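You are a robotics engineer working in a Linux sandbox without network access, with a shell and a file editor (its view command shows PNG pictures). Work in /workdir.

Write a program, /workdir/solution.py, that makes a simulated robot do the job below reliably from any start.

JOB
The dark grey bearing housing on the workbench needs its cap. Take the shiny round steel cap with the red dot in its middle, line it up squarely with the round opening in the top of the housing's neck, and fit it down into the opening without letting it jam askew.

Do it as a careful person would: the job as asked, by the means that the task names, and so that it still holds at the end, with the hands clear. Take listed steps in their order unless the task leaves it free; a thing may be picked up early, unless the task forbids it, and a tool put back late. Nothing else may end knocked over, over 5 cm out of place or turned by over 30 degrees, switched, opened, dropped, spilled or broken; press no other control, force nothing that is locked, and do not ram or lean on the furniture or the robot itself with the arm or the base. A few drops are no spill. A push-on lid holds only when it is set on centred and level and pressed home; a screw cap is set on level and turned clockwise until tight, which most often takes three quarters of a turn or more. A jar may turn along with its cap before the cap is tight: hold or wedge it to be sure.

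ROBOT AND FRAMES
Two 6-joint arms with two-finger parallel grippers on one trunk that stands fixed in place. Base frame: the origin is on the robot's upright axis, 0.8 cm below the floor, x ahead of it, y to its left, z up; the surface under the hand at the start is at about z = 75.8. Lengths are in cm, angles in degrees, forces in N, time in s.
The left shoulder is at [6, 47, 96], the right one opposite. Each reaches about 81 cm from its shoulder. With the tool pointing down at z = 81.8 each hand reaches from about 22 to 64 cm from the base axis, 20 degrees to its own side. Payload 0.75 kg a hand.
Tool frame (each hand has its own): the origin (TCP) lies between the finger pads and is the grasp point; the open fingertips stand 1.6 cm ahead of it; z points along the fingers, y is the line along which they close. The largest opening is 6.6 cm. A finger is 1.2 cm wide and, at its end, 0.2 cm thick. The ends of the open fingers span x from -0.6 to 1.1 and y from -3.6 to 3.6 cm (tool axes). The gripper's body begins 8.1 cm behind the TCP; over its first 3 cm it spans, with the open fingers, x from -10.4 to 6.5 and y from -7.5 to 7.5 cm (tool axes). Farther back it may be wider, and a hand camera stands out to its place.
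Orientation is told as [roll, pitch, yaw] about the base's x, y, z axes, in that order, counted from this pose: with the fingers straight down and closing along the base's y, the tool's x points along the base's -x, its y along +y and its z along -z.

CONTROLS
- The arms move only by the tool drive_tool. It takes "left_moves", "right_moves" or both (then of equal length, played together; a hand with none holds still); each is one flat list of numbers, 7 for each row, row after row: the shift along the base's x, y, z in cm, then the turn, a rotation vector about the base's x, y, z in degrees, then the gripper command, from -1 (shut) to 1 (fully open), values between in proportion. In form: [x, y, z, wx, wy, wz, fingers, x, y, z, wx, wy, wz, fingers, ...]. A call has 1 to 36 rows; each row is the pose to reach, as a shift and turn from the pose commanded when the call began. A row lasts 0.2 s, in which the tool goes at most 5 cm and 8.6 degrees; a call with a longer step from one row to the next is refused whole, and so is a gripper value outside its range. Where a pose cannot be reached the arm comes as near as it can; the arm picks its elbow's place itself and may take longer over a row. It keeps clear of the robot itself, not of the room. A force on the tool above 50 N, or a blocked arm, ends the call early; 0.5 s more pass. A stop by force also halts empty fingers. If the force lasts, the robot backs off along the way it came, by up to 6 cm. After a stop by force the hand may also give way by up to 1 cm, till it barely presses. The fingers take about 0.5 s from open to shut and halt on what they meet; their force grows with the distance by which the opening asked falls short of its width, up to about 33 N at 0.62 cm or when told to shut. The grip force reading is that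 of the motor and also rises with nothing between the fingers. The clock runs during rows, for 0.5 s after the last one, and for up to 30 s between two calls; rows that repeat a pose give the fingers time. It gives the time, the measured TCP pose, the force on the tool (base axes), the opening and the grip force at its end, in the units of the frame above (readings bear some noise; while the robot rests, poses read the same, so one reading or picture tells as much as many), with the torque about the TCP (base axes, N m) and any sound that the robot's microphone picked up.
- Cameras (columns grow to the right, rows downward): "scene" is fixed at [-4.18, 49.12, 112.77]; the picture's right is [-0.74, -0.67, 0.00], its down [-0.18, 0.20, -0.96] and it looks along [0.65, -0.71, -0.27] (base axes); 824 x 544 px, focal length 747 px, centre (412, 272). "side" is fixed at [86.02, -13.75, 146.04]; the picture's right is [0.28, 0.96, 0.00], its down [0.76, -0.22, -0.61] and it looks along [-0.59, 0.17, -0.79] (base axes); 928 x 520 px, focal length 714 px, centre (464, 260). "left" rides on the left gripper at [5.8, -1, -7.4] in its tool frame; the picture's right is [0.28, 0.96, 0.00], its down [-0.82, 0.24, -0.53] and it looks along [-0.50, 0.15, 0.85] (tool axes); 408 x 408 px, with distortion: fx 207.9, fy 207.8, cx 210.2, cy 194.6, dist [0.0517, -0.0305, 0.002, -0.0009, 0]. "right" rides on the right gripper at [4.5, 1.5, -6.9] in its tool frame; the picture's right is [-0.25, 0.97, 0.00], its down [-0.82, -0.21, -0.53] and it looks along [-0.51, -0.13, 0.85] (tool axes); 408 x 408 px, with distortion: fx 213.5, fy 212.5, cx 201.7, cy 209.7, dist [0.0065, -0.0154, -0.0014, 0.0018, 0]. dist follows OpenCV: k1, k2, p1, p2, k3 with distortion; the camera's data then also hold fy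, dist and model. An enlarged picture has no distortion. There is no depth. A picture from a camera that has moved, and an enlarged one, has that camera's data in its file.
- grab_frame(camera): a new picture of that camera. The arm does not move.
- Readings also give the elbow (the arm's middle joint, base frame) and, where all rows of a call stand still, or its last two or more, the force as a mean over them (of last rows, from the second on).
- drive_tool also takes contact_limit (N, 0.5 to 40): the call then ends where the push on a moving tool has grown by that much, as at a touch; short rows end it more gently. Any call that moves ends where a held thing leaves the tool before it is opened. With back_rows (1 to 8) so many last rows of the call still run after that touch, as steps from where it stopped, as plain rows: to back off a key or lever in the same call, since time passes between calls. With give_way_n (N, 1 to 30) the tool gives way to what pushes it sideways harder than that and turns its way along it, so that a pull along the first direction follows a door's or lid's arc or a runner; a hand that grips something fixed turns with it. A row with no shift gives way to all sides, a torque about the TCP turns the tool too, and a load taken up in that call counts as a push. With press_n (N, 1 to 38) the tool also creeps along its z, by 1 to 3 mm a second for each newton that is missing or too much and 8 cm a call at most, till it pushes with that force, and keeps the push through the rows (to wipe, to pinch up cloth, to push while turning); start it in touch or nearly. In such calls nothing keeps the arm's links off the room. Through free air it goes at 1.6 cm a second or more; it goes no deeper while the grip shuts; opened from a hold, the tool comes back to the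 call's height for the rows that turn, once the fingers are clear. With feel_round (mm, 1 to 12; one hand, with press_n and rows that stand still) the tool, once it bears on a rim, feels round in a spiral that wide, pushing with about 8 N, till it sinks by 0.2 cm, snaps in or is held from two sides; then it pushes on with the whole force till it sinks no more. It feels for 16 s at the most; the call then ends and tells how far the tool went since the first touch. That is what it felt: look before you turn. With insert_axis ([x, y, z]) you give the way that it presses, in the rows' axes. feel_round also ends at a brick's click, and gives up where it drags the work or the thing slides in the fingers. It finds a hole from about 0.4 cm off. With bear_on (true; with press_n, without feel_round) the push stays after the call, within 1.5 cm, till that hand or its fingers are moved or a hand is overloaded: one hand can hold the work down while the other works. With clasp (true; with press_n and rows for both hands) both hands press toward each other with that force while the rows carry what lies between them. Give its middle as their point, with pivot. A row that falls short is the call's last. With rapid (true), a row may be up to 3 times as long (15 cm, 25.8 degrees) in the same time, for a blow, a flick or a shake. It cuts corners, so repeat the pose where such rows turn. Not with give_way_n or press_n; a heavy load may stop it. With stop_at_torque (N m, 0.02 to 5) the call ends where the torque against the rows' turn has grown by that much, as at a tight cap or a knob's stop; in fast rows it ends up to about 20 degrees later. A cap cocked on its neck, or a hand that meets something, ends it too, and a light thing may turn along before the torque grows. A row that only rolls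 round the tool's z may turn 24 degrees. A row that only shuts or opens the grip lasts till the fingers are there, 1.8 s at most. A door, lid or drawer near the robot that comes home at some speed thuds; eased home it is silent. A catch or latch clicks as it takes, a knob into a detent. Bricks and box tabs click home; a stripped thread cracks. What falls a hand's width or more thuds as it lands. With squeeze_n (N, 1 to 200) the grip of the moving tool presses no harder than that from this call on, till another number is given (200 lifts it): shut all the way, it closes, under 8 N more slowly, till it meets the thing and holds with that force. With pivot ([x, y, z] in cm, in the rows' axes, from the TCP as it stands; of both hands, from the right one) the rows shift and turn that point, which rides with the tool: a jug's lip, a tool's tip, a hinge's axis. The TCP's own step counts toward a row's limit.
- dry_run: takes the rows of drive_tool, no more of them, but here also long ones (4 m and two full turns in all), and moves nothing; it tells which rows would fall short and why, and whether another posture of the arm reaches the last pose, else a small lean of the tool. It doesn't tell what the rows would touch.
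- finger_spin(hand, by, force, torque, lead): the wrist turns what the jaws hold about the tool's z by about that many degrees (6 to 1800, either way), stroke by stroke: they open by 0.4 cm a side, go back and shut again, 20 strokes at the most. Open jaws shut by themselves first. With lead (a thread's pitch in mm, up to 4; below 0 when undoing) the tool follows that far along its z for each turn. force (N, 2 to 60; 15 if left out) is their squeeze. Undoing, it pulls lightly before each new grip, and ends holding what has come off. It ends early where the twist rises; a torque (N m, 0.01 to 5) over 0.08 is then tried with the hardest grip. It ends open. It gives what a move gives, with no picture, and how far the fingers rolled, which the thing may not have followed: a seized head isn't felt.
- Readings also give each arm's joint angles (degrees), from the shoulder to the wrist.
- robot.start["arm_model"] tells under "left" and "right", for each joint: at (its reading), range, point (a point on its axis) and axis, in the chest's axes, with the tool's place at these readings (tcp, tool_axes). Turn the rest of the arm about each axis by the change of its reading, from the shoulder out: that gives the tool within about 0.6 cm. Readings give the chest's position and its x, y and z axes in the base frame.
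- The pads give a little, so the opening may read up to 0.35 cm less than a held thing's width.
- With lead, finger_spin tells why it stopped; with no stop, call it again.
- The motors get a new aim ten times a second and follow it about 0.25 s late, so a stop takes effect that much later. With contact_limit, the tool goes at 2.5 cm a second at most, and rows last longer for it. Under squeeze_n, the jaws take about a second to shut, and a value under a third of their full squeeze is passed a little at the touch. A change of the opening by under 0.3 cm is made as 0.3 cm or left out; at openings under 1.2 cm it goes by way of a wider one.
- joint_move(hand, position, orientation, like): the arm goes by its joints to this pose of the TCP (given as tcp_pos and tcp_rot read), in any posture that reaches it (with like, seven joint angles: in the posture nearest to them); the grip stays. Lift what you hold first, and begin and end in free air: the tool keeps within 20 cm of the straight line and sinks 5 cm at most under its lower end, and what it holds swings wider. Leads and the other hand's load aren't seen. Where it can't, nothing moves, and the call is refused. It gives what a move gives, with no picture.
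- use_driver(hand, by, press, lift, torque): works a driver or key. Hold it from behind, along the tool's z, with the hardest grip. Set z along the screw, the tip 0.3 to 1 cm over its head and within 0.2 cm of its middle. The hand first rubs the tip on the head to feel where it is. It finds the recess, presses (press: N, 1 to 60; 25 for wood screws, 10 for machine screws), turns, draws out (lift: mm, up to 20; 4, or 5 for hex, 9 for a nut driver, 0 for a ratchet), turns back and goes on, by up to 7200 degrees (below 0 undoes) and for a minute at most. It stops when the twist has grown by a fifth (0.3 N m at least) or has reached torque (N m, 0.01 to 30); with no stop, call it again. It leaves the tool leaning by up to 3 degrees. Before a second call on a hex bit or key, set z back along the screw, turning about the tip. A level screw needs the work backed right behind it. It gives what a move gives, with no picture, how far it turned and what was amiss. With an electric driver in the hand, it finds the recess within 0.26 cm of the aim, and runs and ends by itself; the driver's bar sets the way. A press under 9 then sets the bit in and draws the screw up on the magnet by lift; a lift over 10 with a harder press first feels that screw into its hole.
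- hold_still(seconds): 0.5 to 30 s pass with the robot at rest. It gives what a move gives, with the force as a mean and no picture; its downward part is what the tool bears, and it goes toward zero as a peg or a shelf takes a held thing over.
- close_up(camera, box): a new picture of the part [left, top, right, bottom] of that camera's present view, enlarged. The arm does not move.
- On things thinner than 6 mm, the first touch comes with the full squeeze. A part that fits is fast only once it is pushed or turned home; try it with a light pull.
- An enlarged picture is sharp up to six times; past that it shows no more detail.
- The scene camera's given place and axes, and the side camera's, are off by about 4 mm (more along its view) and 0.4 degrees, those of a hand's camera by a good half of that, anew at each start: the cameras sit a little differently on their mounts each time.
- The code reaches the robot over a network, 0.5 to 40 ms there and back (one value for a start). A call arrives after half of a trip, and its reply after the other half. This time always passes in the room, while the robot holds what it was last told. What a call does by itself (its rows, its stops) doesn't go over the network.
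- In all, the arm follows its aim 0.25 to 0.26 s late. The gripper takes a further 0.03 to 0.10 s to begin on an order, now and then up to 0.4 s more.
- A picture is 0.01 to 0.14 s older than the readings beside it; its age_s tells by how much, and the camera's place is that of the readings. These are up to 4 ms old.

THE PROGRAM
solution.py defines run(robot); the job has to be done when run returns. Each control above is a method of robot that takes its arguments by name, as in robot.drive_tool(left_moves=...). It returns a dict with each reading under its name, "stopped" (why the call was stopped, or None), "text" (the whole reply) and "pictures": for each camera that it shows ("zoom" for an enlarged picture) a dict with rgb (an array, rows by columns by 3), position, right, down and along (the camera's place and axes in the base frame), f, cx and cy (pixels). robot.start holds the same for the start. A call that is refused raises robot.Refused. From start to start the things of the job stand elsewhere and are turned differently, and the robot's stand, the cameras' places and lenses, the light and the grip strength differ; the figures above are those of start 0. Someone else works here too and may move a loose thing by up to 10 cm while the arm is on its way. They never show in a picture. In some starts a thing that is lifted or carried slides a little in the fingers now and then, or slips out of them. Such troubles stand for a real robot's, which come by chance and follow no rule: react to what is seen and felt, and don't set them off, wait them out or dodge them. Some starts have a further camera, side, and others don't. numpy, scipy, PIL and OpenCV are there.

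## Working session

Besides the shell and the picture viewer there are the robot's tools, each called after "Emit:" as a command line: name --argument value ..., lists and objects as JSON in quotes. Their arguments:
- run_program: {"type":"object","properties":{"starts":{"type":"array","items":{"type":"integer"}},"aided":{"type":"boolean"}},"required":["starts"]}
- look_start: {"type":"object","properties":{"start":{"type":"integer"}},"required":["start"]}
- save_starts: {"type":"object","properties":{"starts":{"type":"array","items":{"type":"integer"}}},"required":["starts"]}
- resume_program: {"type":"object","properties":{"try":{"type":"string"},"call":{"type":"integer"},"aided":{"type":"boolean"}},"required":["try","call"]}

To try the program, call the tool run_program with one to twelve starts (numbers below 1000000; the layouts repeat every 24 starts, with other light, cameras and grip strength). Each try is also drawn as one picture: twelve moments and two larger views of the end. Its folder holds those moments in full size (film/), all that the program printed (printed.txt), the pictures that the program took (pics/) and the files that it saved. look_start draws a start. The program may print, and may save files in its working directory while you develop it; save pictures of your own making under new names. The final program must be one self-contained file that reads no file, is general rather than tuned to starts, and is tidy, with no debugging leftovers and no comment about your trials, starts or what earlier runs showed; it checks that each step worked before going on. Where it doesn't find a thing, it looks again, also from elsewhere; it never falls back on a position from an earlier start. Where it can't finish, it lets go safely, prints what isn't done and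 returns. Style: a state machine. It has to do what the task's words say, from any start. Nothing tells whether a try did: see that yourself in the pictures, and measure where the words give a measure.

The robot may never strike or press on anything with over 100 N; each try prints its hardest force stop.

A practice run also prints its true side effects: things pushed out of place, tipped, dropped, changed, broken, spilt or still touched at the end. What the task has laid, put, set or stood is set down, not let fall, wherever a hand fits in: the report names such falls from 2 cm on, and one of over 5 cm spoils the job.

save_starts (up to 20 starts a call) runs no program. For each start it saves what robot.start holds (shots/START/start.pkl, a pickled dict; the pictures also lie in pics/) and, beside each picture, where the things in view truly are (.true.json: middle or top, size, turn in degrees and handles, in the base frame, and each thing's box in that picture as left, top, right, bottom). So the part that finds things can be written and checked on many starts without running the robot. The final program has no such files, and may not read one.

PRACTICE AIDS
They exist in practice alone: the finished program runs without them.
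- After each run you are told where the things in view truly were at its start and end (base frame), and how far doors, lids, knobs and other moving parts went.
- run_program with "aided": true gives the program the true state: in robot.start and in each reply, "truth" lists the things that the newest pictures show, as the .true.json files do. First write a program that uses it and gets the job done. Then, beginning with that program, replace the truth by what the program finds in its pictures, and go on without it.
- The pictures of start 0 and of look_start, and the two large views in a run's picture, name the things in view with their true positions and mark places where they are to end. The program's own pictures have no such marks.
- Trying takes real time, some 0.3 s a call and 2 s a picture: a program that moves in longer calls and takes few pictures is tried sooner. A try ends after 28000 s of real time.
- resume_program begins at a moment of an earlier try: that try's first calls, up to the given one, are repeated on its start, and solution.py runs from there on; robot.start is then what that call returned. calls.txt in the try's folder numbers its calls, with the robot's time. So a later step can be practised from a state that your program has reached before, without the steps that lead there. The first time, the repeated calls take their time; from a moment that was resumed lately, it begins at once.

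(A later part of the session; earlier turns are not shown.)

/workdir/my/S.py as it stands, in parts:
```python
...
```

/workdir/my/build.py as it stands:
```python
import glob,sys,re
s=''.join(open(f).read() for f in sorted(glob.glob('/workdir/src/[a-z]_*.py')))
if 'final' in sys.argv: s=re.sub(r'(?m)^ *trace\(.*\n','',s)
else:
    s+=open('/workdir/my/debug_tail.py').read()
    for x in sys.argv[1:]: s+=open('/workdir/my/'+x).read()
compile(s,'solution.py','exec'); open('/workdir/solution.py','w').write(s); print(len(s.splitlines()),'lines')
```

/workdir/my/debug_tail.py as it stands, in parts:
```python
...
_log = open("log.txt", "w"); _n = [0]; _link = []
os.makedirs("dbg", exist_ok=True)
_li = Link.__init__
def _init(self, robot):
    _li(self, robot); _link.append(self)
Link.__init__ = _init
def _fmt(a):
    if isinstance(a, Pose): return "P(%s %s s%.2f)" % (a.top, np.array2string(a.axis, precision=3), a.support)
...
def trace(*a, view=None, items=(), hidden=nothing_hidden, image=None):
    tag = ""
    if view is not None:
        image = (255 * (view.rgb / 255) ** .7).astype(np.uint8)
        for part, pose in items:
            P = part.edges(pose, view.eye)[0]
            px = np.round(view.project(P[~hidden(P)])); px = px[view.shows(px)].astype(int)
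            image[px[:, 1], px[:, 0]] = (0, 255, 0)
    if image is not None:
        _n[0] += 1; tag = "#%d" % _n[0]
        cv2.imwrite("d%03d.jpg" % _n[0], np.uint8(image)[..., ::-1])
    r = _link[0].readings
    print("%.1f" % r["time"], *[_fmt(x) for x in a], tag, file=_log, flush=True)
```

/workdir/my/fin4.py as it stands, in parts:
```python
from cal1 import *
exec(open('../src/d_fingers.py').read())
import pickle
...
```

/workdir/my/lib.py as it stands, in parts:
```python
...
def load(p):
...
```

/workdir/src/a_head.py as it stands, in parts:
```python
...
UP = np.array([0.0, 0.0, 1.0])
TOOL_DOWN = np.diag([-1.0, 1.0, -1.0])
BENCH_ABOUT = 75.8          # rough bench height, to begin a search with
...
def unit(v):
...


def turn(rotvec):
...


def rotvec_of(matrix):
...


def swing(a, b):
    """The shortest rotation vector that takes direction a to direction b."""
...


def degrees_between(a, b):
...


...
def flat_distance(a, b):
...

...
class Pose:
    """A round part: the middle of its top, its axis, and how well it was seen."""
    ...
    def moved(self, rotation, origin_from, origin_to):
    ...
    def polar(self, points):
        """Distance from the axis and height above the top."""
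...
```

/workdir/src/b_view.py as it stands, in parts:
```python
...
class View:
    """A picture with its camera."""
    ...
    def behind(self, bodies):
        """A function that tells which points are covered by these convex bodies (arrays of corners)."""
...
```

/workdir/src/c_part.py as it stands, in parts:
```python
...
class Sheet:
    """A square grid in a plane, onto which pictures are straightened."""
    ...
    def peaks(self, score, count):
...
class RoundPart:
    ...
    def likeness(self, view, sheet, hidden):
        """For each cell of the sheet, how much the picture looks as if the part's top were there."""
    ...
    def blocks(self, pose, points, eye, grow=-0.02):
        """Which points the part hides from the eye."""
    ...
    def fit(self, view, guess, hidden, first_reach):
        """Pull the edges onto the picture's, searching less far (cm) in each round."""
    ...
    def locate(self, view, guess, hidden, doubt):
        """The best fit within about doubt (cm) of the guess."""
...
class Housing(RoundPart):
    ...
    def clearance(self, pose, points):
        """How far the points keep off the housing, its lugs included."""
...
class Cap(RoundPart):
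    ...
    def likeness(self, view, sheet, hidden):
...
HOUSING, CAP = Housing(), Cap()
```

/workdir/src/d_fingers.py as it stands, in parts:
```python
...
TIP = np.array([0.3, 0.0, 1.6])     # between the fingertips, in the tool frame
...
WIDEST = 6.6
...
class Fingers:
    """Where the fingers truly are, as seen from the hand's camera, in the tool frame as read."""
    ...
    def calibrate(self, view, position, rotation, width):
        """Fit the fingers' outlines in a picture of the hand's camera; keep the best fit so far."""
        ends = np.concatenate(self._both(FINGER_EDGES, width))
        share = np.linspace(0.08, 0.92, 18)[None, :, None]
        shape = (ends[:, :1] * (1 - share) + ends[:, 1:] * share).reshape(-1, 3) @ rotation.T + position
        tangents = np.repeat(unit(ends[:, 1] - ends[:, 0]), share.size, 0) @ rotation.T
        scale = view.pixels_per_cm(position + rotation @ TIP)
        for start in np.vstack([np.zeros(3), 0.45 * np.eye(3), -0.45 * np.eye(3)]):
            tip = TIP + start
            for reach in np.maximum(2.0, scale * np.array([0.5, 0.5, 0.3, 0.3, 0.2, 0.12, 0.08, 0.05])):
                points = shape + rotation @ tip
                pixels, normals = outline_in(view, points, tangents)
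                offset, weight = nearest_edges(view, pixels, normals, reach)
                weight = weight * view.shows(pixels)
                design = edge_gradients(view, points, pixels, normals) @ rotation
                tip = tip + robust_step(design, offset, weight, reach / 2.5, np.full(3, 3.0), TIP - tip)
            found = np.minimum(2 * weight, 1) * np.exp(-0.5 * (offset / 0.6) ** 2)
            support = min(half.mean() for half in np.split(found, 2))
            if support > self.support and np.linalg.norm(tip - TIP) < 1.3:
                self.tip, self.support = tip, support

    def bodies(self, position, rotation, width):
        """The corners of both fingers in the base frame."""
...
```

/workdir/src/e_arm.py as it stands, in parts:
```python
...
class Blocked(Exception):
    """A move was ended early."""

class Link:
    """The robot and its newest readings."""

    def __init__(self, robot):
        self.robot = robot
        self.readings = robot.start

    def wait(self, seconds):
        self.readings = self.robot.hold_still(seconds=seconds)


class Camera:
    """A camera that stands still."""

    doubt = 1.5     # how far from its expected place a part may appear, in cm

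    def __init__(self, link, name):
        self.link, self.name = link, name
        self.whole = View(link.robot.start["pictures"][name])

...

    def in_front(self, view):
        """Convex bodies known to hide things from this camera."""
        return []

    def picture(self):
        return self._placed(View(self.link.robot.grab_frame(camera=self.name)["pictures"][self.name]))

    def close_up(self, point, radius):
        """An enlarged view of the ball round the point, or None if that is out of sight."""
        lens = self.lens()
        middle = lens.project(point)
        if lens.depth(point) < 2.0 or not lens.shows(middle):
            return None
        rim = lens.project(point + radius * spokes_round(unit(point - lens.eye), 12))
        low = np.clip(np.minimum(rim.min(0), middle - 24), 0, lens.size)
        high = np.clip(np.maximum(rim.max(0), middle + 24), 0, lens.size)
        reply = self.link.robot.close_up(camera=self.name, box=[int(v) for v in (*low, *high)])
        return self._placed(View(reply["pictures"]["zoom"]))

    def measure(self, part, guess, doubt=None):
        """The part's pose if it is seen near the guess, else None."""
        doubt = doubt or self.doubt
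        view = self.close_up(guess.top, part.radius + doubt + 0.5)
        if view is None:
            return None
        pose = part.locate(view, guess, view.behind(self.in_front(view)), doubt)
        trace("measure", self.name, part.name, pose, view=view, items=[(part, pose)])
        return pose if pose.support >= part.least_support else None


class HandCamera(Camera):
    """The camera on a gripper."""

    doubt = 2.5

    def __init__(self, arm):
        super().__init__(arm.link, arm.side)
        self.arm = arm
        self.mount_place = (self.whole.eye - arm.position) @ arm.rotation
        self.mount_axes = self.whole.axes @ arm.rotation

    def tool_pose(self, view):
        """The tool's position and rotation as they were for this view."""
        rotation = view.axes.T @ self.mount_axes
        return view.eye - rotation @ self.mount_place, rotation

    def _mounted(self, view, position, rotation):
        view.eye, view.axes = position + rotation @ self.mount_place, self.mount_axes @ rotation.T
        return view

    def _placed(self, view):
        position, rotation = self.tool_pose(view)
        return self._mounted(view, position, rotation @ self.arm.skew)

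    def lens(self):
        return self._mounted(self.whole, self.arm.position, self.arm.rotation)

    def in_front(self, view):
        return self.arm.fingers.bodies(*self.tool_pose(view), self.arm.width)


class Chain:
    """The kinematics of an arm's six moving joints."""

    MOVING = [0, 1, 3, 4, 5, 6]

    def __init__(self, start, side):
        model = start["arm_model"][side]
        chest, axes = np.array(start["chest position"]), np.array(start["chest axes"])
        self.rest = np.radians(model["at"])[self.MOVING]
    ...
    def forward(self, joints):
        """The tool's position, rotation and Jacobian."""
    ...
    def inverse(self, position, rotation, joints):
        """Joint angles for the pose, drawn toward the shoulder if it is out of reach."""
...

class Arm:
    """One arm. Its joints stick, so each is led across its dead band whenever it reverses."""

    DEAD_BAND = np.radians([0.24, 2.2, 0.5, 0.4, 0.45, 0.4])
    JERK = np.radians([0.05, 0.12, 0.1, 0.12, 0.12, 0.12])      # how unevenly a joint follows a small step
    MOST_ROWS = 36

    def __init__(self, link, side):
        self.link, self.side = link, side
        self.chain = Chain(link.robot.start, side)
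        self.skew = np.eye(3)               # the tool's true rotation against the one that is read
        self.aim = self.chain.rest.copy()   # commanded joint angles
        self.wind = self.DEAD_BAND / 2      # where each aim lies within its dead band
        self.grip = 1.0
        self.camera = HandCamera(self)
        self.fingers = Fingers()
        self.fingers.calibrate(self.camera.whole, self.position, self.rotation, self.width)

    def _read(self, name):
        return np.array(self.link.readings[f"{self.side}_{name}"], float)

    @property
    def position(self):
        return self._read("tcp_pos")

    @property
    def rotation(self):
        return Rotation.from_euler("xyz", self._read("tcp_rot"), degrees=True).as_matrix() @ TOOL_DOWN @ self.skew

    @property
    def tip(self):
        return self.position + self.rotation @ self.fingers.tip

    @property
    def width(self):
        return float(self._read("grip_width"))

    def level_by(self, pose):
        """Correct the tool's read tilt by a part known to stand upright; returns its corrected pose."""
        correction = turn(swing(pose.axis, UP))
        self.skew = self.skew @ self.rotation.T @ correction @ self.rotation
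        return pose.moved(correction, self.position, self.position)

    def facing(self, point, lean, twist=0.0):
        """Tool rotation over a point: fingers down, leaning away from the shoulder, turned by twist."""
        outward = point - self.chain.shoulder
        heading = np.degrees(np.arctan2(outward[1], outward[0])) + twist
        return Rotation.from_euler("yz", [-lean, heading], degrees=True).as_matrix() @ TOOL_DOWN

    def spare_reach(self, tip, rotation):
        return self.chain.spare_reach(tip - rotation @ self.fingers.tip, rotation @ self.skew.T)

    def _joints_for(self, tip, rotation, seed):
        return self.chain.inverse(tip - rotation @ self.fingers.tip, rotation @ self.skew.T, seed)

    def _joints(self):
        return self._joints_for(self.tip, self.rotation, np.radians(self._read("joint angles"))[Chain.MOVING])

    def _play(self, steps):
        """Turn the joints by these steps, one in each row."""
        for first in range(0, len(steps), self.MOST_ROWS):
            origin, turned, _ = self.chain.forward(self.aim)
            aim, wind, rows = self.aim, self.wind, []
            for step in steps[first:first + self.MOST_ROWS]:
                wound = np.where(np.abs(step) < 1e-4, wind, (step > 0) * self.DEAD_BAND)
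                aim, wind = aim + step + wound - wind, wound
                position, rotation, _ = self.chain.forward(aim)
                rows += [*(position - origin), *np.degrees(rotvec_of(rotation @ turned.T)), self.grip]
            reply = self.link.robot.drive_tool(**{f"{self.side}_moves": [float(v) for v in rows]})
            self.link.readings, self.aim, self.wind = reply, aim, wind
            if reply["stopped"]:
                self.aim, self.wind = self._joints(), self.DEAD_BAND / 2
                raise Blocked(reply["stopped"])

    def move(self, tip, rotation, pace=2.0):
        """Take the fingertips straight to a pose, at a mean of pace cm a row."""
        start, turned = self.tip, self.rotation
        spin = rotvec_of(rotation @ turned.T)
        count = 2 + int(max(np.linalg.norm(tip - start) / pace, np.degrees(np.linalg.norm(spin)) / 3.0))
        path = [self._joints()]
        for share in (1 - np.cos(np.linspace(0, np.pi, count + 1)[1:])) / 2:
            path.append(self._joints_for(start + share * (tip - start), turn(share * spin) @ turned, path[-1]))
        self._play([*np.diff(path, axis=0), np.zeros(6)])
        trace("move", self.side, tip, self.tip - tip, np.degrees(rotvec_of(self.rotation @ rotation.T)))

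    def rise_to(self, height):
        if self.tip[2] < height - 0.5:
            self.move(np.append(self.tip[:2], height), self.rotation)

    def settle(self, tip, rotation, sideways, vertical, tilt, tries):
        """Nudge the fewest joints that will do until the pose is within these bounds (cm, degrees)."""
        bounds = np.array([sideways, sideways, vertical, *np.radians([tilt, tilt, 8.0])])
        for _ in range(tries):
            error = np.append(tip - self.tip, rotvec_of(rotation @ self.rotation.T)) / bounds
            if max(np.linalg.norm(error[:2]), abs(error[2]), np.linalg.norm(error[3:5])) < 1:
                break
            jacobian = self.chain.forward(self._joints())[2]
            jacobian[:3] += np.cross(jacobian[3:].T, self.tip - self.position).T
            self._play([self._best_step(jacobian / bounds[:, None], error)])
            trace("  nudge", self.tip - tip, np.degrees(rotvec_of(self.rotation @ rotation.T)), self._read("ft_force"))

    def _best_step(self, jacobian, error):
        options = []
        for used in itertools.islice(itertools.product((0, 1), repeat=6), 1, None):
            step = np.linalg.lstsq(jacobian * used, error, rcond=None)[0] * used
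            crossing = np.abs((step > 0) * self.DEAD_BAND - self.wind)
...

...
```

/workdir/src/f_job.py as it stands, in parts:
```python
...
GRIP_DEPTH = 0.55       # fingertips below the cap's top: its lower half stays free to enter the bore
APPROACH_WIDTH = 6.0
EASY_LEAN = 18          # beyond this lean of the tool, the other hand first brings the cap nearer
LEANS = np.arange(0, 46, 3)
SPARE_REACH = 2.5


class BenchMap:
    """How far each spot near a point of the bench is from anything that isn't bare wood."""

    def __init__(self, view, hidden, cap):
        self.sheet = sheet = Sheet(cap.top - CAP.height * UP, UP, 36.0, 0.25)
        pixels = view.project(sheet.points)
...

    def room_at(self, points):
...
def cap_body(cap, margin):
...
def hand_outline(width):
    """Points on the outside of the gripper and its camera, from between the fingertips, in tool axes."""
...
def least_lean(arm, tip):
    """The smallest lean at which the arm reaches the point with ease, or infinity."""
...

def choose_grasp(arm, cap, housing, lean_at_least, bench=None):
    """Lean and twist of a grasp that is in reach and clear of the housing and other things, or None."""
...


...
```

```bash
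cd /workdir; python3 - <<'E'
p='src/d_fingers.py'; s=open(p).read()
s=s.replace("""        for start in np.vstack([np.zeros(3), 0.45 * np.eye(3), -0.45 * np.eye(3)]):
            tip = TIP + start
""","""        for start in itertools.product((-0.5, 0.0, 0.5), (-0.5, 0.0, 0.5), (-0.8, 0.0, 0.8)):
            tip = TIP + start @ view.axes @ rotation
""").replace("np.linalg.norm(tip - TIP) < 1.3","np.linalg.norm(tip - TIP) < 2.0")
open(p,'w').write(s)
E
cat > my/t1.py <<'E'
from S import *
class R: pass
o=[]
t=time.time()
for f in sorted(glob.glob('/workdir/shots/*/start.pkl')):
    r=R(); r.start=pickle.load(open(f,'rb'))
    for s in ('left','right'):
        a=Arm(Link(r),s); d=a.camera.mount_axes@(a.fingers.tip-TIP); o.append([*d,a.fingers.support])
        if a.fingers.support<.66 or np.abs(d).max()>.7: print(f,s,a.fingers.tip,d,a.fingers.support)
o=np.array(o); print(len(o),o.mean(0),o.std(0),(time.time()-t)/len(o))
E
cd my; python3 t1.py
```

```text
/workdir/shots/102/start.pkl left [-0.21  0.3   2.15] [0.15 0.16 0.78] 0.8368778105503316
/workdir/shots/106/start.pkl left [0.34 0.06 1.6 ] [ 0.07 -0.02 -0.02] 0.6111016250121886
/workdir/shots/106/start.pkl right [0.3  0.16 1.48] [ 0.15  0.04 -0.13] 0.5002683043449748
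/workdir/shots/110/start.pkl right [ 0.12 -0.04  2.  ] [-0.02 -0.05  0.44] 0.4229082575928333
/workdir/shots/13/start.pkl right [0.55 0.13 1.29] [ 0.04 -0.   -0.42] 0.6562286770831567
/workdir/shots/4/start.pkl right [0.43 0.   1.27] [-0.04  0.12 -0.33] 0.608900561798057
/workdir/shots/8/start.pkl left [0.38 0.22 1.52] [ 0.24  0.02 -0.07] 0.6402418191874097
80 [0.04 0.   0.02 0.77] [0.13 0.13 0.28 0.08] 0.15490470230579376
```

```bash
cd /workdir; python3 - <<'E'
p='src/e_arm.py'; s=open(p).read()
a=s.index('class Link:'); b=s.index('class Camera:')
s=s[:a]+s[b:]
s=s.replace('''    def __init__(self, link, name):
        self.link, self.name = link, name
        self.whole = View(link.robot.start["pictures"][name])''','''    def __init__(self, robot, name):
        self.robot, self.name = robot, name
        self.whole = View(robot.start["pictures"][name])''').replace('self.link.robot.grab_frame','self.robot.grab_frame').replace('self.link.robot.close_up','self.robot.close_up')
a=s.index('class HandCamera'); b=s.index('class Chain:')
s=s[:a]+'''class HandCamera(Camera):
    """The camera on a gripper. Each of its pictures also tells where the arm now is."""

    doubt = 2.5

    def __init__(self, arm):
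        super().__init__(arm.robot, arm.side)
        self.arm = arm
        self.mount_place = (self.whole.eye - arm.position) @ arm.rotation
        self.mount_axes = self.whole.axes @ arm.rotation

    def _mounted(self, view):
        view.eye = self.arm.position + self.arm.rotation @ self.mount_place
        view.axes = self.mount_axes @ self.arm.rotation.T
        return view

    def _placed(self, view):
        self.arm.rotation_read = view.axes.T @ self.mount_axes
        self.arm.position = view.eye - self.arm.rotation_read @ self.mount_place
        return self._mounted(view)

    def lens(self):
        return self._mounted(self.whole)

    def in_front(self):
        return self.arm.fingers.bodies(self.arm.position, self.arm.rotation, self.arm.width)


'''+s[b:]
s=s.replace('def in_front(self, view):','def in_front(self):').replace('self.in_front(view)','self.in_front()')
a=s.index('class Arm:')
s=s[:a]+'''class Arm:
    """One arm. Its joints stick, so each is led across its dead band whenever it reverses."""

    DEAD_BAND = np.radians([0.24, 2.2, 0.5, 0.4, 0.45, 0.4])
    JERK = np.radians([0.08, 0.16, 0.16, 0.16, 0.2, 0.12])      # how unevenly a joint follows a small step
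    SHOULDER = 1
    MOST_ROWS = 36
    MOST_LAG = 0.9      # how much farther than in free air the aim may lie below the hand

    def __init__(self, robot, side):
        self.robot, self.side = robot, side
        self.chain = Chain(robot.start, side)
        self.skew = np.eye(3)               # the tool's true rotation against the one that is read
        self.aim = self.chain.rest.copy()   # commanded joint angles
        self.wind = self.DEAD_BAND / 2      # where each aim lies within its dead band
        self.grip = 1.0
        self._take(robot.start)
        self.free_lag = self._lag()
        self.camera = HandCamera(self)
        self.fingers = Fingers()
        self.see_fingers(self.camera.whole)

    def _take(self, readings):
        self.position, angles, self.width, joints = (
            np.array(readings[f"{self.side}_{name}"], float) for name in ("tcp_pos", "tcp_rot", "grip_width", "joint angles"))
        self.rotation_read = Rotation.from_euler("xyz", angles, degrees=True).as_matrix() @ TOOL_DOWN
        self.joints_read = np.radians(joints)[Chain.MOVING]

    @property
    def rotation(self):
        return self.rotation_read @ self.skew

    @property
    def tip(self):
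        return self.position + self.rotation @ self.fingers.tip

    def see_fingers(self, view):
        self.fingers.calibrate(view, self.position, self.rotation, self.width)

    def level_by(self, pose):
        """Correct the tool's read tilt by a part known to stand upright; returns its corrected pose."""
        correction = turn(swing(pose.axis, UP))
        self.skew = self.rotation_read.T @ correction @ self.rotation
        return pose.moved(correction, self.position, self.position)

    def facing(self, point, lean, twist=0.0):
        """Tool rotation over a point: fingers down, leaning away from the shoulder, turned by twist."""
        outward = point - self.chain.shoulder
        heading = np.degrees(np.arctan2(outward[1], outward[0])) + twist
        return Rotation.from_euler("yz", [-lean, heading], degrees=True).as_matrix() @ TOOL_DOWN

    def spare_reach(self, tip, rotation):
        return self.chain.spare_reach(tip - rotation @ self.fingers.tip, rotation @ self.skew.T)

    def _joints_for(self, tip, rotation, seed):
        return self.chain.inverse(tip - rotation @ self.fingers.tip, rotation @ self.skew.T, seed)

    def _joints(self):
        return self._joints_for(self.tip, self.rotation, self.joints_read)

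    def _jacobian(self):
        """How the fingertips shift and the tool turns with each joint."""
        jacobian = self.chain.forward(self._joints())[2]
        jacobian[:3] += np.cross(jacobian[3:].T, self.tip - self.position).T
        return jacobian

    def _lag(self):
        return self.position[2] - self.chain.forward(self.aim - self.wind)[0][2]

    def bears(self):
        """Whether the hand rests on something."""
        return self._lag() - self.free_lag > self.MOST_LAG

    def _send(self, plan):
        """Command one pair of aim and wind in each row."""
        for first in range(0, len(plan), self.MOST_ROWS):
            origin, turned, _ = self.chain.forward(self.aim)
            part, rows = plan[first:first + self.MOST_ROWS], []
            for aim, _ in part:
                position, rotation, _ = self.chain.forward(aim)
                rows += [*(position - origin), *np.degrees(rotvec_of(rotation @ turned.T)), self.grip]
            reply = self.robot.drive_tool(**{f"{self.side}_moves": [float(v) for v in rows]})
            self._take(reply)
            self.aim, self.wind = part[-1]
            if reply["stopped"]:
                self.aim, self.wind = self._joints(), self.DEAD_BAND / 2
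                raise Blocked(reply["stopped"])

    def _play(self, steps):
        """Turn the joints by these steps, one in each row."""
        aim, wind, plan = self.aim, self.wind, []
        for step in steps:
            wound = np.where(np.abs(step) < 1e-4, wind, (step > 0) * self.DEAD_BAND)
            aim, wind = aim + step + wound - wind, wound
            plan.append((aim, wind))
        self._send(plan)

    def move(self, tip, rotation, pace=2.0):
        """Take the fingertips straight through free air to a pose, at a mean of pace cm a row."""
        start, turned = self.tip, self.rotation
        spin = rotvec_of(rotation @ turned.T)
        count = 2 + int(max(np.linalg.norm(tip - start) / pace, np.degrees(np.linalg.norm(spin)) / 3.0))
        path = [self._joints()]
        for share in (1 - np.cos(np.linspace(0, np.pi, count + 1)[1:])) / 2:
            path.append(self._joints_for(start + share * (tip - start), turn(share * spin) @ turned, path[-1]))
        self._play([*np.diff(path, axis=0), np.zeros(6)])
        self.free_lag = self._lag()
        trace("move", self.side, tip, self.tip - tip, np.degrees(rotvec_of(self.rotation @ rotation.T)), self.free_lag)

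    def rise_to(self, height):
        if self.tip[2] < height - 0.5:
            self.move(np.append(self.tip[:2], height), self.rotation)

    def arc(self):
        """The way that the shoulder alone takes the fingertips, for each cm upward."""
        way = self._jacobian()[:3, self.SHOULDER]
        return way / way[2]

    def sink(self):
        """Lower the hand a little by the shoulder alone, which disturbs its place least; False if it bears."""
        start = self.tip[2]
        step = -0.15 * np.eye(6)[self.SHOULDER] / self._jacobian()[2, self.SHOULDER]
        while self.tip[2] > start - 0.08:
            if self.bears():
                return False
            self._play([step])
            trace("  sink", self.tip, self._lag() - self.free_lag)
        return True

    def settle(self, tip, rotation, sideways, vertical, tilt, tries):
        """Nudge the hand toward the pose; True if it was within these bounds (cm, degrees) to begin with."""
        weights = np.diag(1 / np.array([sideways, sideways, vertical, *np.radians([tilt, tilt, 8.0])]))
        weights[:2, 2] = -self.arc()[:2] / sideways
        for done in range(tries):
            error = weights @ np.append(tip - self.tip, rotvec_of(rotation @ self.rotation.T))
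            if max(np.linalg.norm(error[:2]), abs(error[2]), np.linalg.norm(error[3:5])) < 1:
                return done == 0
            if error[2] < 0 and self.bears():
                raise Blocked("the hand rests on something")
            step = self._best_step(weights @ self._jacobian(), error)
            rows = 1 + int(np.degrees(np.abs(step).max()) / 2.0)
            self._play([step / rows] * rows)
            trace("  nudge", np.degrees(step), self.tip - tip, np.degrees(rotvec_of(self.rotation @ rotation.T)), self._lag() - self.free_lag)
        return False

    def _best_step(self, jacobian, error):
        """The step that should leave the least error, given that each joint it uses adds some of its own."""
        options = []
        for used in itertools.islice(itertools.product((0, 1), repeat=6), 1, None):
            step = np.linalg.lstsq(jacobian * used, error, rcond=None)[0] * used
            crossing = np.abs((step > 0) * self.DEAD_BAND - self.wind)
            scatter = (self.JERK + 0.06 * crossing + 0.1 * np.abs(step)) * used
            options.append((np.sum((jacobian @ step - error) ** 2) + 0.3 * np.sum((jacobian * scatter) ** 2), step))
        return min(options, key=lambda option: option[0])[1]

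    def open_to(self, width):
        """Move the fingers, with the joints eased to the middle of their dead bands so that they stay put."""
        eased = (self.aim - self.wind + self.DEAD_BAND / 2, self.DEAD_BAND / 2)
        self._send([eased])
        self.grip = 2 * width / WIDEST - 1
        self._send([eased] * 4)


'''
open(p,'w').write(s)

p='my/debug_tail.py'; s=open(p).read()
s=s.replace('''os.makedirs("dbg", exist_ok=True)
_li = Link.__init__
def _init(self, robot):
    _li(self, robot); _link.append(self)
Link.__init__ = _init
''','''_li = Arm._take
def _take(self, readings):
    _li(self, readings); _link[:] = [readings]
Arm._take = _take
_print = print
def print(*a, **k):
    if k: return _print(*a, **k)
    if a[0] == "state:": return _print(a[1][:6] if a[1][:4] != "look" else "L" + a[1][9:12], end=" ")
    _print(" ".join(str(x) for x in a)[:110])
''').replace('_link[0].readings','_link[0]')
open(p,'w').write(s)
E
```

```text
(no output)
```

```bash
cd /workdir; python3 - <<'E'
p='src/f_job.py'; s=open(p).read()
a=s.index('def choose_grasp')
s=s[:a]+'''def choose_grasp(arm, cap, housing, goal, bench):
    """Lean and twist of a grasp that is clear of the housing and other things and reaches the goal, or None."""
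    outline = hand_outline(APPROACH_WIDTH)
    tip = cap.top - GRIP_DEPTH * cap.axis
    needed = min(least_lean(arm, goal), LEANS[-1])
    wanted = np.clip(EASY_LEAN, needed, needed + 9)     # leaves reach to spare, should the cap turn in the fingers
    options = []
    for lean, twist in itertools.product(range(-30, 46, 3), range(-90, 91, 15)):
        rotation = turn(swing(UP, cap.axis)) @ arm.facing(tip, lean, twist)
        points = tip + outline @ rotation.T
        spare = arm.spare_reach(tip, rotation)
        clear = HOUSING.clearance(housing, points)
        lowest_of_body = points[outline[:, 2] < -5, 2].min() - (housing.top[2] - HOUSING.height)
        if spare < 1.0 or clear < -0.2 or lowest_of_body < 1.5:
            continue
        room = bench.room_at(points[outline[:, 2] > -2]) if bench else np.inf
        cost = abs(lean - wanted) + 2 * max(0, needed - lean) + 0.12 * abs(twist) + 10 * max(0, SPARE_REACH - spare)
        options.append((cost + 40 * max(0, 1.2 - clear) + 8 * max(0, 0.8 - room), lean, twist))
    return min(options)[1:] if options else None


def choose_vantage(arm, housing):
    """A pose in reach from which the hand's camera looks down the bore."""
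    options = []
    for lean, twist, slant in itertools.product(range(-12, 37, 6), range(-90, 91, 30), (0, 6, 12)):
        rotation = arm.facing(housing.top, lean, twist)
        along = rotation @ arm.camera.mount_axes[2]
        sight = turn(np.radians(slant) * unit(swing(-UP, along))) @ -UP
        tip = housing.top - 13.0 * sight - rotation @ (arm.camera.mount_place - arm.fingers.tip)
        cost = slant + 0.08 * abs(twist) + 0.2 * abs(lean) + 3 * max(0, degrees_between(sight, along) - 24)
        options.append((cost + 30 * max(0, 1.5 - arm.spare_reach(tip, rotation)), tip, rotation))
    return min(options, key=lambda option: option[0])[1:]


# ---------------------------------------------------------------- the job

class Job:
    """The state machine. Each state does a step, checks it and returns the next state."""

    MOST_STEPS = 120

    def __init__(self, robot):
        self.robot = robot
        self.arms = [Arm(robot, side) for side in ("left", "right")]
        self.fixed = [Camera(robot, name) for name in ("side", "scene") if name in robot.start["pictures"]]
        self.arm = self.arms[0]     # the arm at work
        self.cap = None             # last seen poses, base frame
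        self.housing = None
        self.angles = None          # lean and twist of the chosen grasp
        self.held = None            # the cap's pose from the fingertips, in tool axes, while it is held
        self.relay = False          # whether the arm at work only brings the cap to the other one
        self.spot = None            # where the cap's top will be when it is set down
        self.problem = "the cap is not in the housing"

    def run(self):
        state = self.survey
        for _ in range(self.MOST_STEPS):
            print("state:", state.__name__)
            trace("STATE", state.__name__)
            state = self.attempt(state)
            if state is None:
                break
        self.withdraw()
        print(f"NOT DONE: {self.problem}." if self.problem else "Done: the cap lies level at the bottom of the bore.")

    def attempt(self, state):
        try:
            return state()
        except (Blocked, self.robot.Refused) as reason:
            print("interrupted:", reason)
            trace("INTERRUPTED", reason)
            return self.recover

    def withdraw(self):
        """Set down what is still held and take both hands clear."""
        if self.held is not None:
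            self.attempt(self.set_down)
        self.attempt(self.let_go)
        self.attempt(self.park_both)

    # ---- states

    def survey(self):
        """Find the housing and the cap."""
        housing = self.find(HOUSING)
        if housing is None:
            return self.give_up("the housing was not found")
        self.housing = housing
        self.cap = self.find(CAP, roam=False)
        return self.plan if self.cap else self.inspect

    def plan(self):
        """Choose the hand that takes the cap, and whether it can take it all the way."""
        at_bore = [least_lean(arm, self.housing.top + 2 * UP) for arm in self.arms]
        at_cap = [least_lean(arm, self.cap.top) for arm in self.arms]
        both = np.maximum(at_bore, at_cap)
        fitter = self.arms.index(self.nearest_arm(self.housing.top))
        trace("plan", at_bore, at_cap)
        if not np.isfinite([min(at_bore), min(at_cap)]).all():
            return self.give_up("the cap or the housing is out of reach")
        self.relay = both.min() > max(EASY_LEAN, at_bore[fitter] + 9, at_cap[1 - fitter])
        self.arm = self.arms[1 - fitter if self.relay else int(np.argmin(both))]
        self.park(self.other_arm())
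        return self.choose_spot if self.relay else self.approach

    def choose_spot(self):
        """Look for bare bench that both hands reach."""
        arm, other = self.arm, self.other_arm()
        viewpoint = self.housing.top + [-6.0, (self.cap.top[1] - self.housing.top[1]) / 2, 14.0]
        viewpoint += 6 * unit((arm.chain.shoulder - viewpoint) * [1, 1, 0])
        self.travel(arm, viewpoint, arm.facing(viewpoint, 0))
        self.see_loose_cap(doubt=4.0)
        bench = self.map_bench()
        spots = bench.sheet.points + CAP.height * UP
        stretch = np.maximum(flat_distance(spots, other.chain.shoulder), flat_distance(spots, arm.chain.shoulder) - 1)
        cost = np.maximum(stretch, arm.chain.stretch - 5) + 2 * np.maximum(0, 7 - bench.surely_free)
        cost += 0.1 * flat_distance(spots, self.cap.top) + 2 * np.maximum(0, 15 - flat_distance(spots, self.housing.top))
        cost[bench.surely_free < 3.5] = np.inf
        if not np.isfinite(cost.min()):
            return self.give_up("no free place was found to pass the cap to the other hand")
        self.spot = spots[np.unravel_index(np.argmin(cost), cost.shape)]
        trace("spot", self.spot, cost.min())
        return self.approach

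    def approach(self):
        """Go over the cap and choose how to take it."""
        arm = self.arm
        arm.grip = 2 * APPROACH_WIDTH / WIDEST - 1
        lean = min(least_lean(arm, self.cap.top), LEANS[-1])
        self.travel(arm, np.append(self.cap.top[:2], self.safe_height()), arm.facing(self.cap.top, lean))
        self.housing = self.recheck(HOUSING, self.housing) or self.find(HOUSING, roam=False) or self.housing
        if not self.see_loose_cap(doubt=2.5):
            return self.look_for_cap
        bench = self.map_bench()
        goal = self.spot if self.relay else self.housing.top + 2 * UP
        self.angles = choose_grasp(arm, self.cap, self.housing, goal, bench if self.lies_flat(self.cap) else None)
        trace("grasp", arm.side, self.angles, arm.fingers.tip, arm.fingers.support)
        if self.angles is None:
            return self.give_up("the cap lies where the fingers cannot take it")
        for height in (3.0, 0.6):
            arm.move(*self.pose_over_cap(height), pace=1.2)
            if not self.see_loose_cap(doubt=1.2):
                return self.look_for_cap
            if arm.fingers.support < 0.7:
                arm.see_fingers(arm.camera.picture())
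        arm.settle(*self.pose_over_cap(0.5), sideways=0.3, vertical=0.4, tilt=2.0, tries=4)
        return self.grasp

    def grasp(self):
        """Bring the fingertips down beside the cap's upper half, shut them and see how it sits between them."""
        arm = self.arm
        for _ in range(4):
            if arm.settle(*self.pose_over_cap(-GRIP_DEPTH), sideways=0.15, vertical=0.1, tilt=1.5, tries=8):
                break
            if not self.see_loose_cap(doubt=0.8):
                return self.look_for_cap
        if self.spot is None or (self.lies_flat(self.cap) and not self.relay):
            self.spot = self.cap.top
        self.held = self.cap.moved(arm.rotation.T, arm.tip, np.zeros(3))
        arm.open_to(0.0)
        if not self.see_held_cap():
            return self.look_for_cap
        trace("DEPTH", self.grip_depth(), self.held.polar(np.zeros(3)))
        if self.grip_depth() < 0.45 or not (self.relay or self.hold_is_fit(margin=0.1)):
            self.held = None
            arm.open_to(APPROACH_WIDTH)
            return self.grasp
        return self.set_down if self.relay else self.carry

    def set_down(self):
        """Put the cap on the bench, for the other hand or for a better grip."""
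        arm = self.arm
        way = np.linspace(arm.tip, self.spot, 20)
        low = flat_distance(way, self.housing.top).min() > 13.0 and arm.tip[2] < self.housing.top[2]
        tip, rotation = self.pose_over_spot(3.0)
        height = tip[2] if low else self.safe_height()
        arm.rise_to(height)
        arm.move(np.append(tip[:2], height), rotation)
        arm.move(*self.pose_over_spot(0.9), pace=1.2)
        if not self.see_held_cap():
            return self.look_for_cap
        lowest = self.pose_over_spot(-1.5)[0][2]
        while arm.tip[2] > lowest and arm.sink():
            pass
        self.cap = Pose(arm.tip + arm.rotation @ self.held.top, UP)
        trace("SET", self.cap.top - self.spot)
        self.let_go()
        return self.plan if self.see_loose_cap(doubt=2.5) else self.look_for_cap

    def carry(self):
        """Take the cap over the bore, until the hand's camera shows both."""
        arm = self.arm
        tip, rotation = self.pose_to_hold(Pose(self.housing.top + (CAP.height + 3.0) * UP, UP))
        if arm.spare_reach(tip, rotation) < 0.9:
            return self.set_down
        self.travel(arm, tip, rotation)
        if not self.see_held_cap():
            return self.look_for_cap
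        if not self.see_cap_and_bore(doubt=3.0):
            return self.look_for_housing
        self.housing = arm.level_by(self.housing)
        return self.line_up

    def line_up(self):
        """Hold the cap square to the bore, a little above it."""
        arm = self.arm
        tip, rotation = self.pose_in_bore(0.8)
        if arm.spare_reach(tip, rotation) < 0.9 or not self.hold_is_fit():
            return self.set_down
        arm.rise_to(tip[2] + 0.3)
        arm.move(tip, rotation, pace=0.8)
        return self.insert

    def insert(self):
        """Lower the cap in small steps, centring it before each, until the fingertips are at the rim."""
        arm = self.arm
        bears = False
        for _ in range(25):
            if not self.see_cap_and_bore(doubt=0.8):
                return self.recover
            off_axis, gap = self.housing.polar(self.cap.top - CAP.height * self.cap.axis)
            tilt = degrees_between(self.cap.axis, self.housing.axis)
            entered = gap + CAP.radius * np.sin(np.radians(tilt)) < -0.12
            trace("INS", "off", off_axis, "gap", gap, "tilt", tilt, "depth", self.grip_depth(), bears)
            if tilt > MOST_TILT:
                return self.line_up
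            if entered:
                if bears or gap < self.grip_depth() - CAP.height + 0.2:
                    return self.release
            elif bears or (gap < -0.05 and off_axis > 0.1):
                return self.line_up
            elif gap >= -0.05:
                tip, rotation = self.pose_in_bore(0.0)
                hover = tip + np.clip(gap, 0.25, 0.5) * arm.arc()
                if not arm.settle(hover, rotation, sideways=0.065, vertical=0.3, tilt=1.5, tries=10):
                    continue
            bears = not arm.sink()
        return self.recover

    def release(self):
        """Open the fingers, so that the cap slides on down the bore."""
        self.let_go()
        return self.inspect

    def inspect(self):
        """Look for the cap in the bore and on the neck."""
        self.arm = arm = self.nearest_arm(self.housing.top)
        self.park(self.other_arm())
        self.travel(arm, *choose_vantage(arm, self.housing))
        housing = arm.camera.measure(HOUSING, self.housing)
        if housing is None:
            return self.survey
        self.housing = housing = arm.level_by(housing)
        self.cap = self.see_cap_in_bore()
        if self.cap is None:
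            return self.search_bench
        height, tilt = housing.polar(self.cap.top)[1], degrees_between(self.cap.axis, housing.axis)
        trace("RESULT", height, tilt)
        if height < CAP.height - HOUSING.BORE_DEPTH + 0.6 and tilt < 2 * MOST_TILT:
            self.problem = None
            return None
        return self.plan if height > 0.3 else self.give_up("the cap is askew in the bore, out of the fingers' reach")

    def search_bench(self):
        """Look for the cap from other places."""
        self.cap = self.find(CAP)
        return self.plan if self.cap else self.give_up("the cap was not found")

    def look_for_cap(self):
        """The cap is not where it was, or has left the fingers."""
        self.let_go()
        return self.survey

    def look_for_housing(self):
        """The housing is not under the held cap."""
        housing = self.find(HOUSING)
        if housing is None:
            return self.give_up("the housing was not found again")
        self.housing = housing
        return self.carry

    def recover(self):
        """Back away upward and take stock."""
        self.arm.move(self.arm.tip + 2.5 * UP, self.arm.rotation, pace=1.0)
        if self.held is None or not self.see_held_cap():
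            return self.look_for_cap
        return self.set_down if self.relay else self.carry

    def give_up(self, problem):
        self.problem = problem

    # ---- moving

    def other_arm(self):
        return self.arms[1 - self.arms.index(self.arm)]

    def nearest_arm(self, point):
        return min(self.arms, key=lambda arm: flat_distance(arm.chain.shoulder, point))

    def safe_height(self):
        return (self.housing.top[2] if self.housing else BENCH_ABOUT + HOUSING.height + 1.0) + 3.5

    def travel(self, arm, tip, rotation):
        arm.rise_to(self.safe_height())
        arm.move(tip, rotation)

    def park(self, arm):
        tip = arm.chain.shoulder * [1, 0.62, 1] + [24.0, 0.0, 4.0]
        if np.linalg.norm(arm.tip - tip) > 3.0:
            self.travel(arm, tip, arm.facing(tip, 0))

    def park_both(self):
        self.park(self.arm)
        self.park(self.other_arm())

    def let_go(self):
        if self.held is not None:
            self.held = None
            self.arm.open_to(2 * CAP.radius + 1.0)
        self.arm.rise_to(self.safe_height())

    def pose_over_cap(self, height):
        """Fingertip position and tool rotation of the chosen grasp, at this height over the cap's top."""
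        rotation = turn(swing(UP, self.cap.axis)) @ self.arm.facing(self.cap.top, *self.angles)
        return self.cap.top + height * self.cap.axis, rotation

    def pose_to_hold(self, cap):
        """Fingertip position and tool rotation that give the held cap this pose."""
        rotation = self.arm.facing(cap.top, 0)
        rotation = turn(swing(rotation @ self.held.axis, cap.axis)) @ rotation
        return cap.top - rotation @ self.held.top, rotation

    def pose_in_bore(self, height):
        """The same, for the cap's underside at this height over the rim, on the bore's axis."""
        return self.pose_to_hold(Pose(self.housing.top + (height + CAP.height) * self.housing.axis, self.housing.axis))

    def pose_over_spot(self, height):
        """The same, for the cap at this height over its spot on the bench, as level as the reach allows."""
        for lean in LEANS:
            pose = self.pose_to_hold(Pose(self.spot + height * UP, -self.arm.facing(self.spot, lean)[:, 2]))
            if self.arm.spare_reach(*pose) > 1.2:
                break
        return pose

    # ---- seeing

    def recheck(self, part, pose):
        return next(filter(None, (camera.measure(part, pose) for camera in self.fixed)), None)

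    def search(self, camera, part):
        """Look over the bench with one camera and examine the likeliest places."""
        bench = self.housing.top[2] - HOUSING.height if self.housing else BENCH_ABOUT
        view = camera.picture()
        sheet = Sheet(np.array([45.0, 0.0, bench + part.height]), UP, 42.0, 0.25)
        places = sheet.peaks(part.likeness(view, sheet, view.behind(camera.in_front())), 3)
        return next(filter(None, (camera.measure(part, Pose(top, UP)) for _, top in places)), None)

    def viewpoints(self, roam):
        """The cameras as they stand, then the free hands' cameras from other places."""
        yield from self.fixed
        yield self.arm.camera
        yield self.other_arm().camera
        if not roam:
            return
        self.park_both()
        yield from self.fixed
        for arm in self.arms:
            if arm is self.arm and self.held is not None:
                continue
            for x, y in ((24.0, 8.0), (38.0, 6.0), (44.0, 22.0)):
                tip = np.array([x, y * np.sign(arm.chain.shoulder[1]), self.safe_height() + 10.0])
                self.travel(arm, tip, arm.facing(tip, 0))
                yield arm.camera
            self.park(arm)

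    def find(self, part, roam=True):
        return next(filter(None, (self.search(camera, part) for camera in self.viewpoints(roam))), None)

    def map_bench(self):
        view = self.arm.camera.picture()
        self.arm.see_fingers(view)
        level = self.cap.top[2] - CAP.height if self.lies_flat(self.cap) else self.housing.top[2] - HOUSING.height
        return BenchMap(view, view.behind(self.arm.camera.in_front()), self.cap, level)

    def lies_flat(self, cap):
        radius, height = self.housing.polar(cap.top)
        return degrees_between(cap.axis, UP) < 9.0 and radius > 8.5 and height < -4.0

    def see_loose_cap(self, doubt):
        """Measure the cap from the hand at work; False if it is no longer about where it was."""
        cap = self.arm.camera.measure(CAP, self.cap, doubt)
        if cap is not None:
            self.cap = self.arm.level_by(cap) if self.lies_flat(cap) else cap
        return cap is not None

    def see_held_cap(self, view=None):
        """Measure how the cap sits in the fingers; False if they don't hold it."""
        arm = self.arm
        if not 1.6 * CAP.radius < arm.width < 2.2 * CAP.radius:
            return False
        view = view or arm.camera.close_up(arm.tip, 3.5)
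        hidden = view.behind(arm.camera.in_front())
        cap = CAP.locate(view, self.held.moved(arm.rotation, np.zeros(3), arm.tip), hidden, 0.8)
        trace("held", cap, cap.moved(arm.rotation.T, arm.tip, np.zeros(3)), arm.width, view=view, items=[(CAP, cap)], hidden=hidden)
        if cap.support < CAP.least_support:
            return False
        self.cap, self.held = cap, cap.moved(arm.rotation.T, arm.tip, np.zeros(3))
        return True

    def see_cap_and_bore(self, doubt):
        """Measure the held cap and the housing in one picture."""
        camera = self.arm.camera
        view = camera.close_up(self.housing.top, HOUSING.radius + doubt)
        if view is None or not self.see_held_cap(view):
            return False
        hidden = view.behind(camera.in_front() + [cap_body(self.cap, 0.08)])
        housing = HOUSING.locate(view, self.housing, hidden, doubt)
        trace("bore", housing, view=view, items=[(HOUSING, housing)], hidden=hidden)
        if housing.support < HOUSING.least_support:
            return False
        self.housing = housing
        return True

    def see_cap_in_bore(self):
        """The cap's pose if it is seen at any depth of the bore or on its rim, else None."""
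        camera, housing = self.arm.camera, self.housing
        view = camera.close_up(housing.top, 4.5) or camera.picture()
        fingers = view.behind(camera.in_front())

        def hidden(points):
            return fingers(points) | HOUSING.blocks(housing, points, view.eye)

        heights = np.arange(CAP.height - HOUSING.BORE_DEPTH, CAP.height, 0.5)
        fits = [CAP.fit(view, Pose(housing.top + h * housing.axis, housing.axis), hidden, 0.2) for h in heights]
        fits.append(CAP.locate(view, Pose(housing.top + CAP.height * housing.axis, housing.axis), fingers, 2.0))
        cap = max(fits, key=lambda pose: pose.support)
        trace("BORE", cap, view=view, items=[(CAP, cap)], hidden=hidden)
        return cap if cap.support >= CAP.least_support else None

    def grip_depth(self):
        """How far below the held cap's top the lowest corner of a fingertip is."""
        corners = np.array([(x, y * CAP.radius, z) for x, z in ((-0.45, 0.0), (0.5, 0.1)) for y in (-1, 1)])
        return -self.held.polar(corners)[1].min()

    def hold_is_fit(self, margin=0.0):
        """Whether enough of the cap stands out of the fingers to guide it in the bore."""
        return self.grip_depth() < CAP.height - 0.24 - margin and self.held.polar(np.zeros(3))[0] < 0.9 - 3 * margin


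def run(robot):
    Job(robot).run()
'''
s=s.replace('''    def __init__(self, view, hidden, cap):
        self.sheet = sheet = Sheet(cap.top - CAP.height * UP, UP, 36.0, 0.25)''','''    def __init__(self, view, hidden, cap, level):
        self.sheet = sheet = Sheet(np.append(cap.top[:2], level), UP, 36.0, 0.25)''')
s=s.replace("SPARE_REACH = 2.5\n","SPARE_REACH = 2.5\nMOST_TILT = 4.0         # degrees between the axes of cap and bore that still count as square\n")
open(p,'w').write(s)
E
python3 my/build.py
```

```text
1231 lines
```

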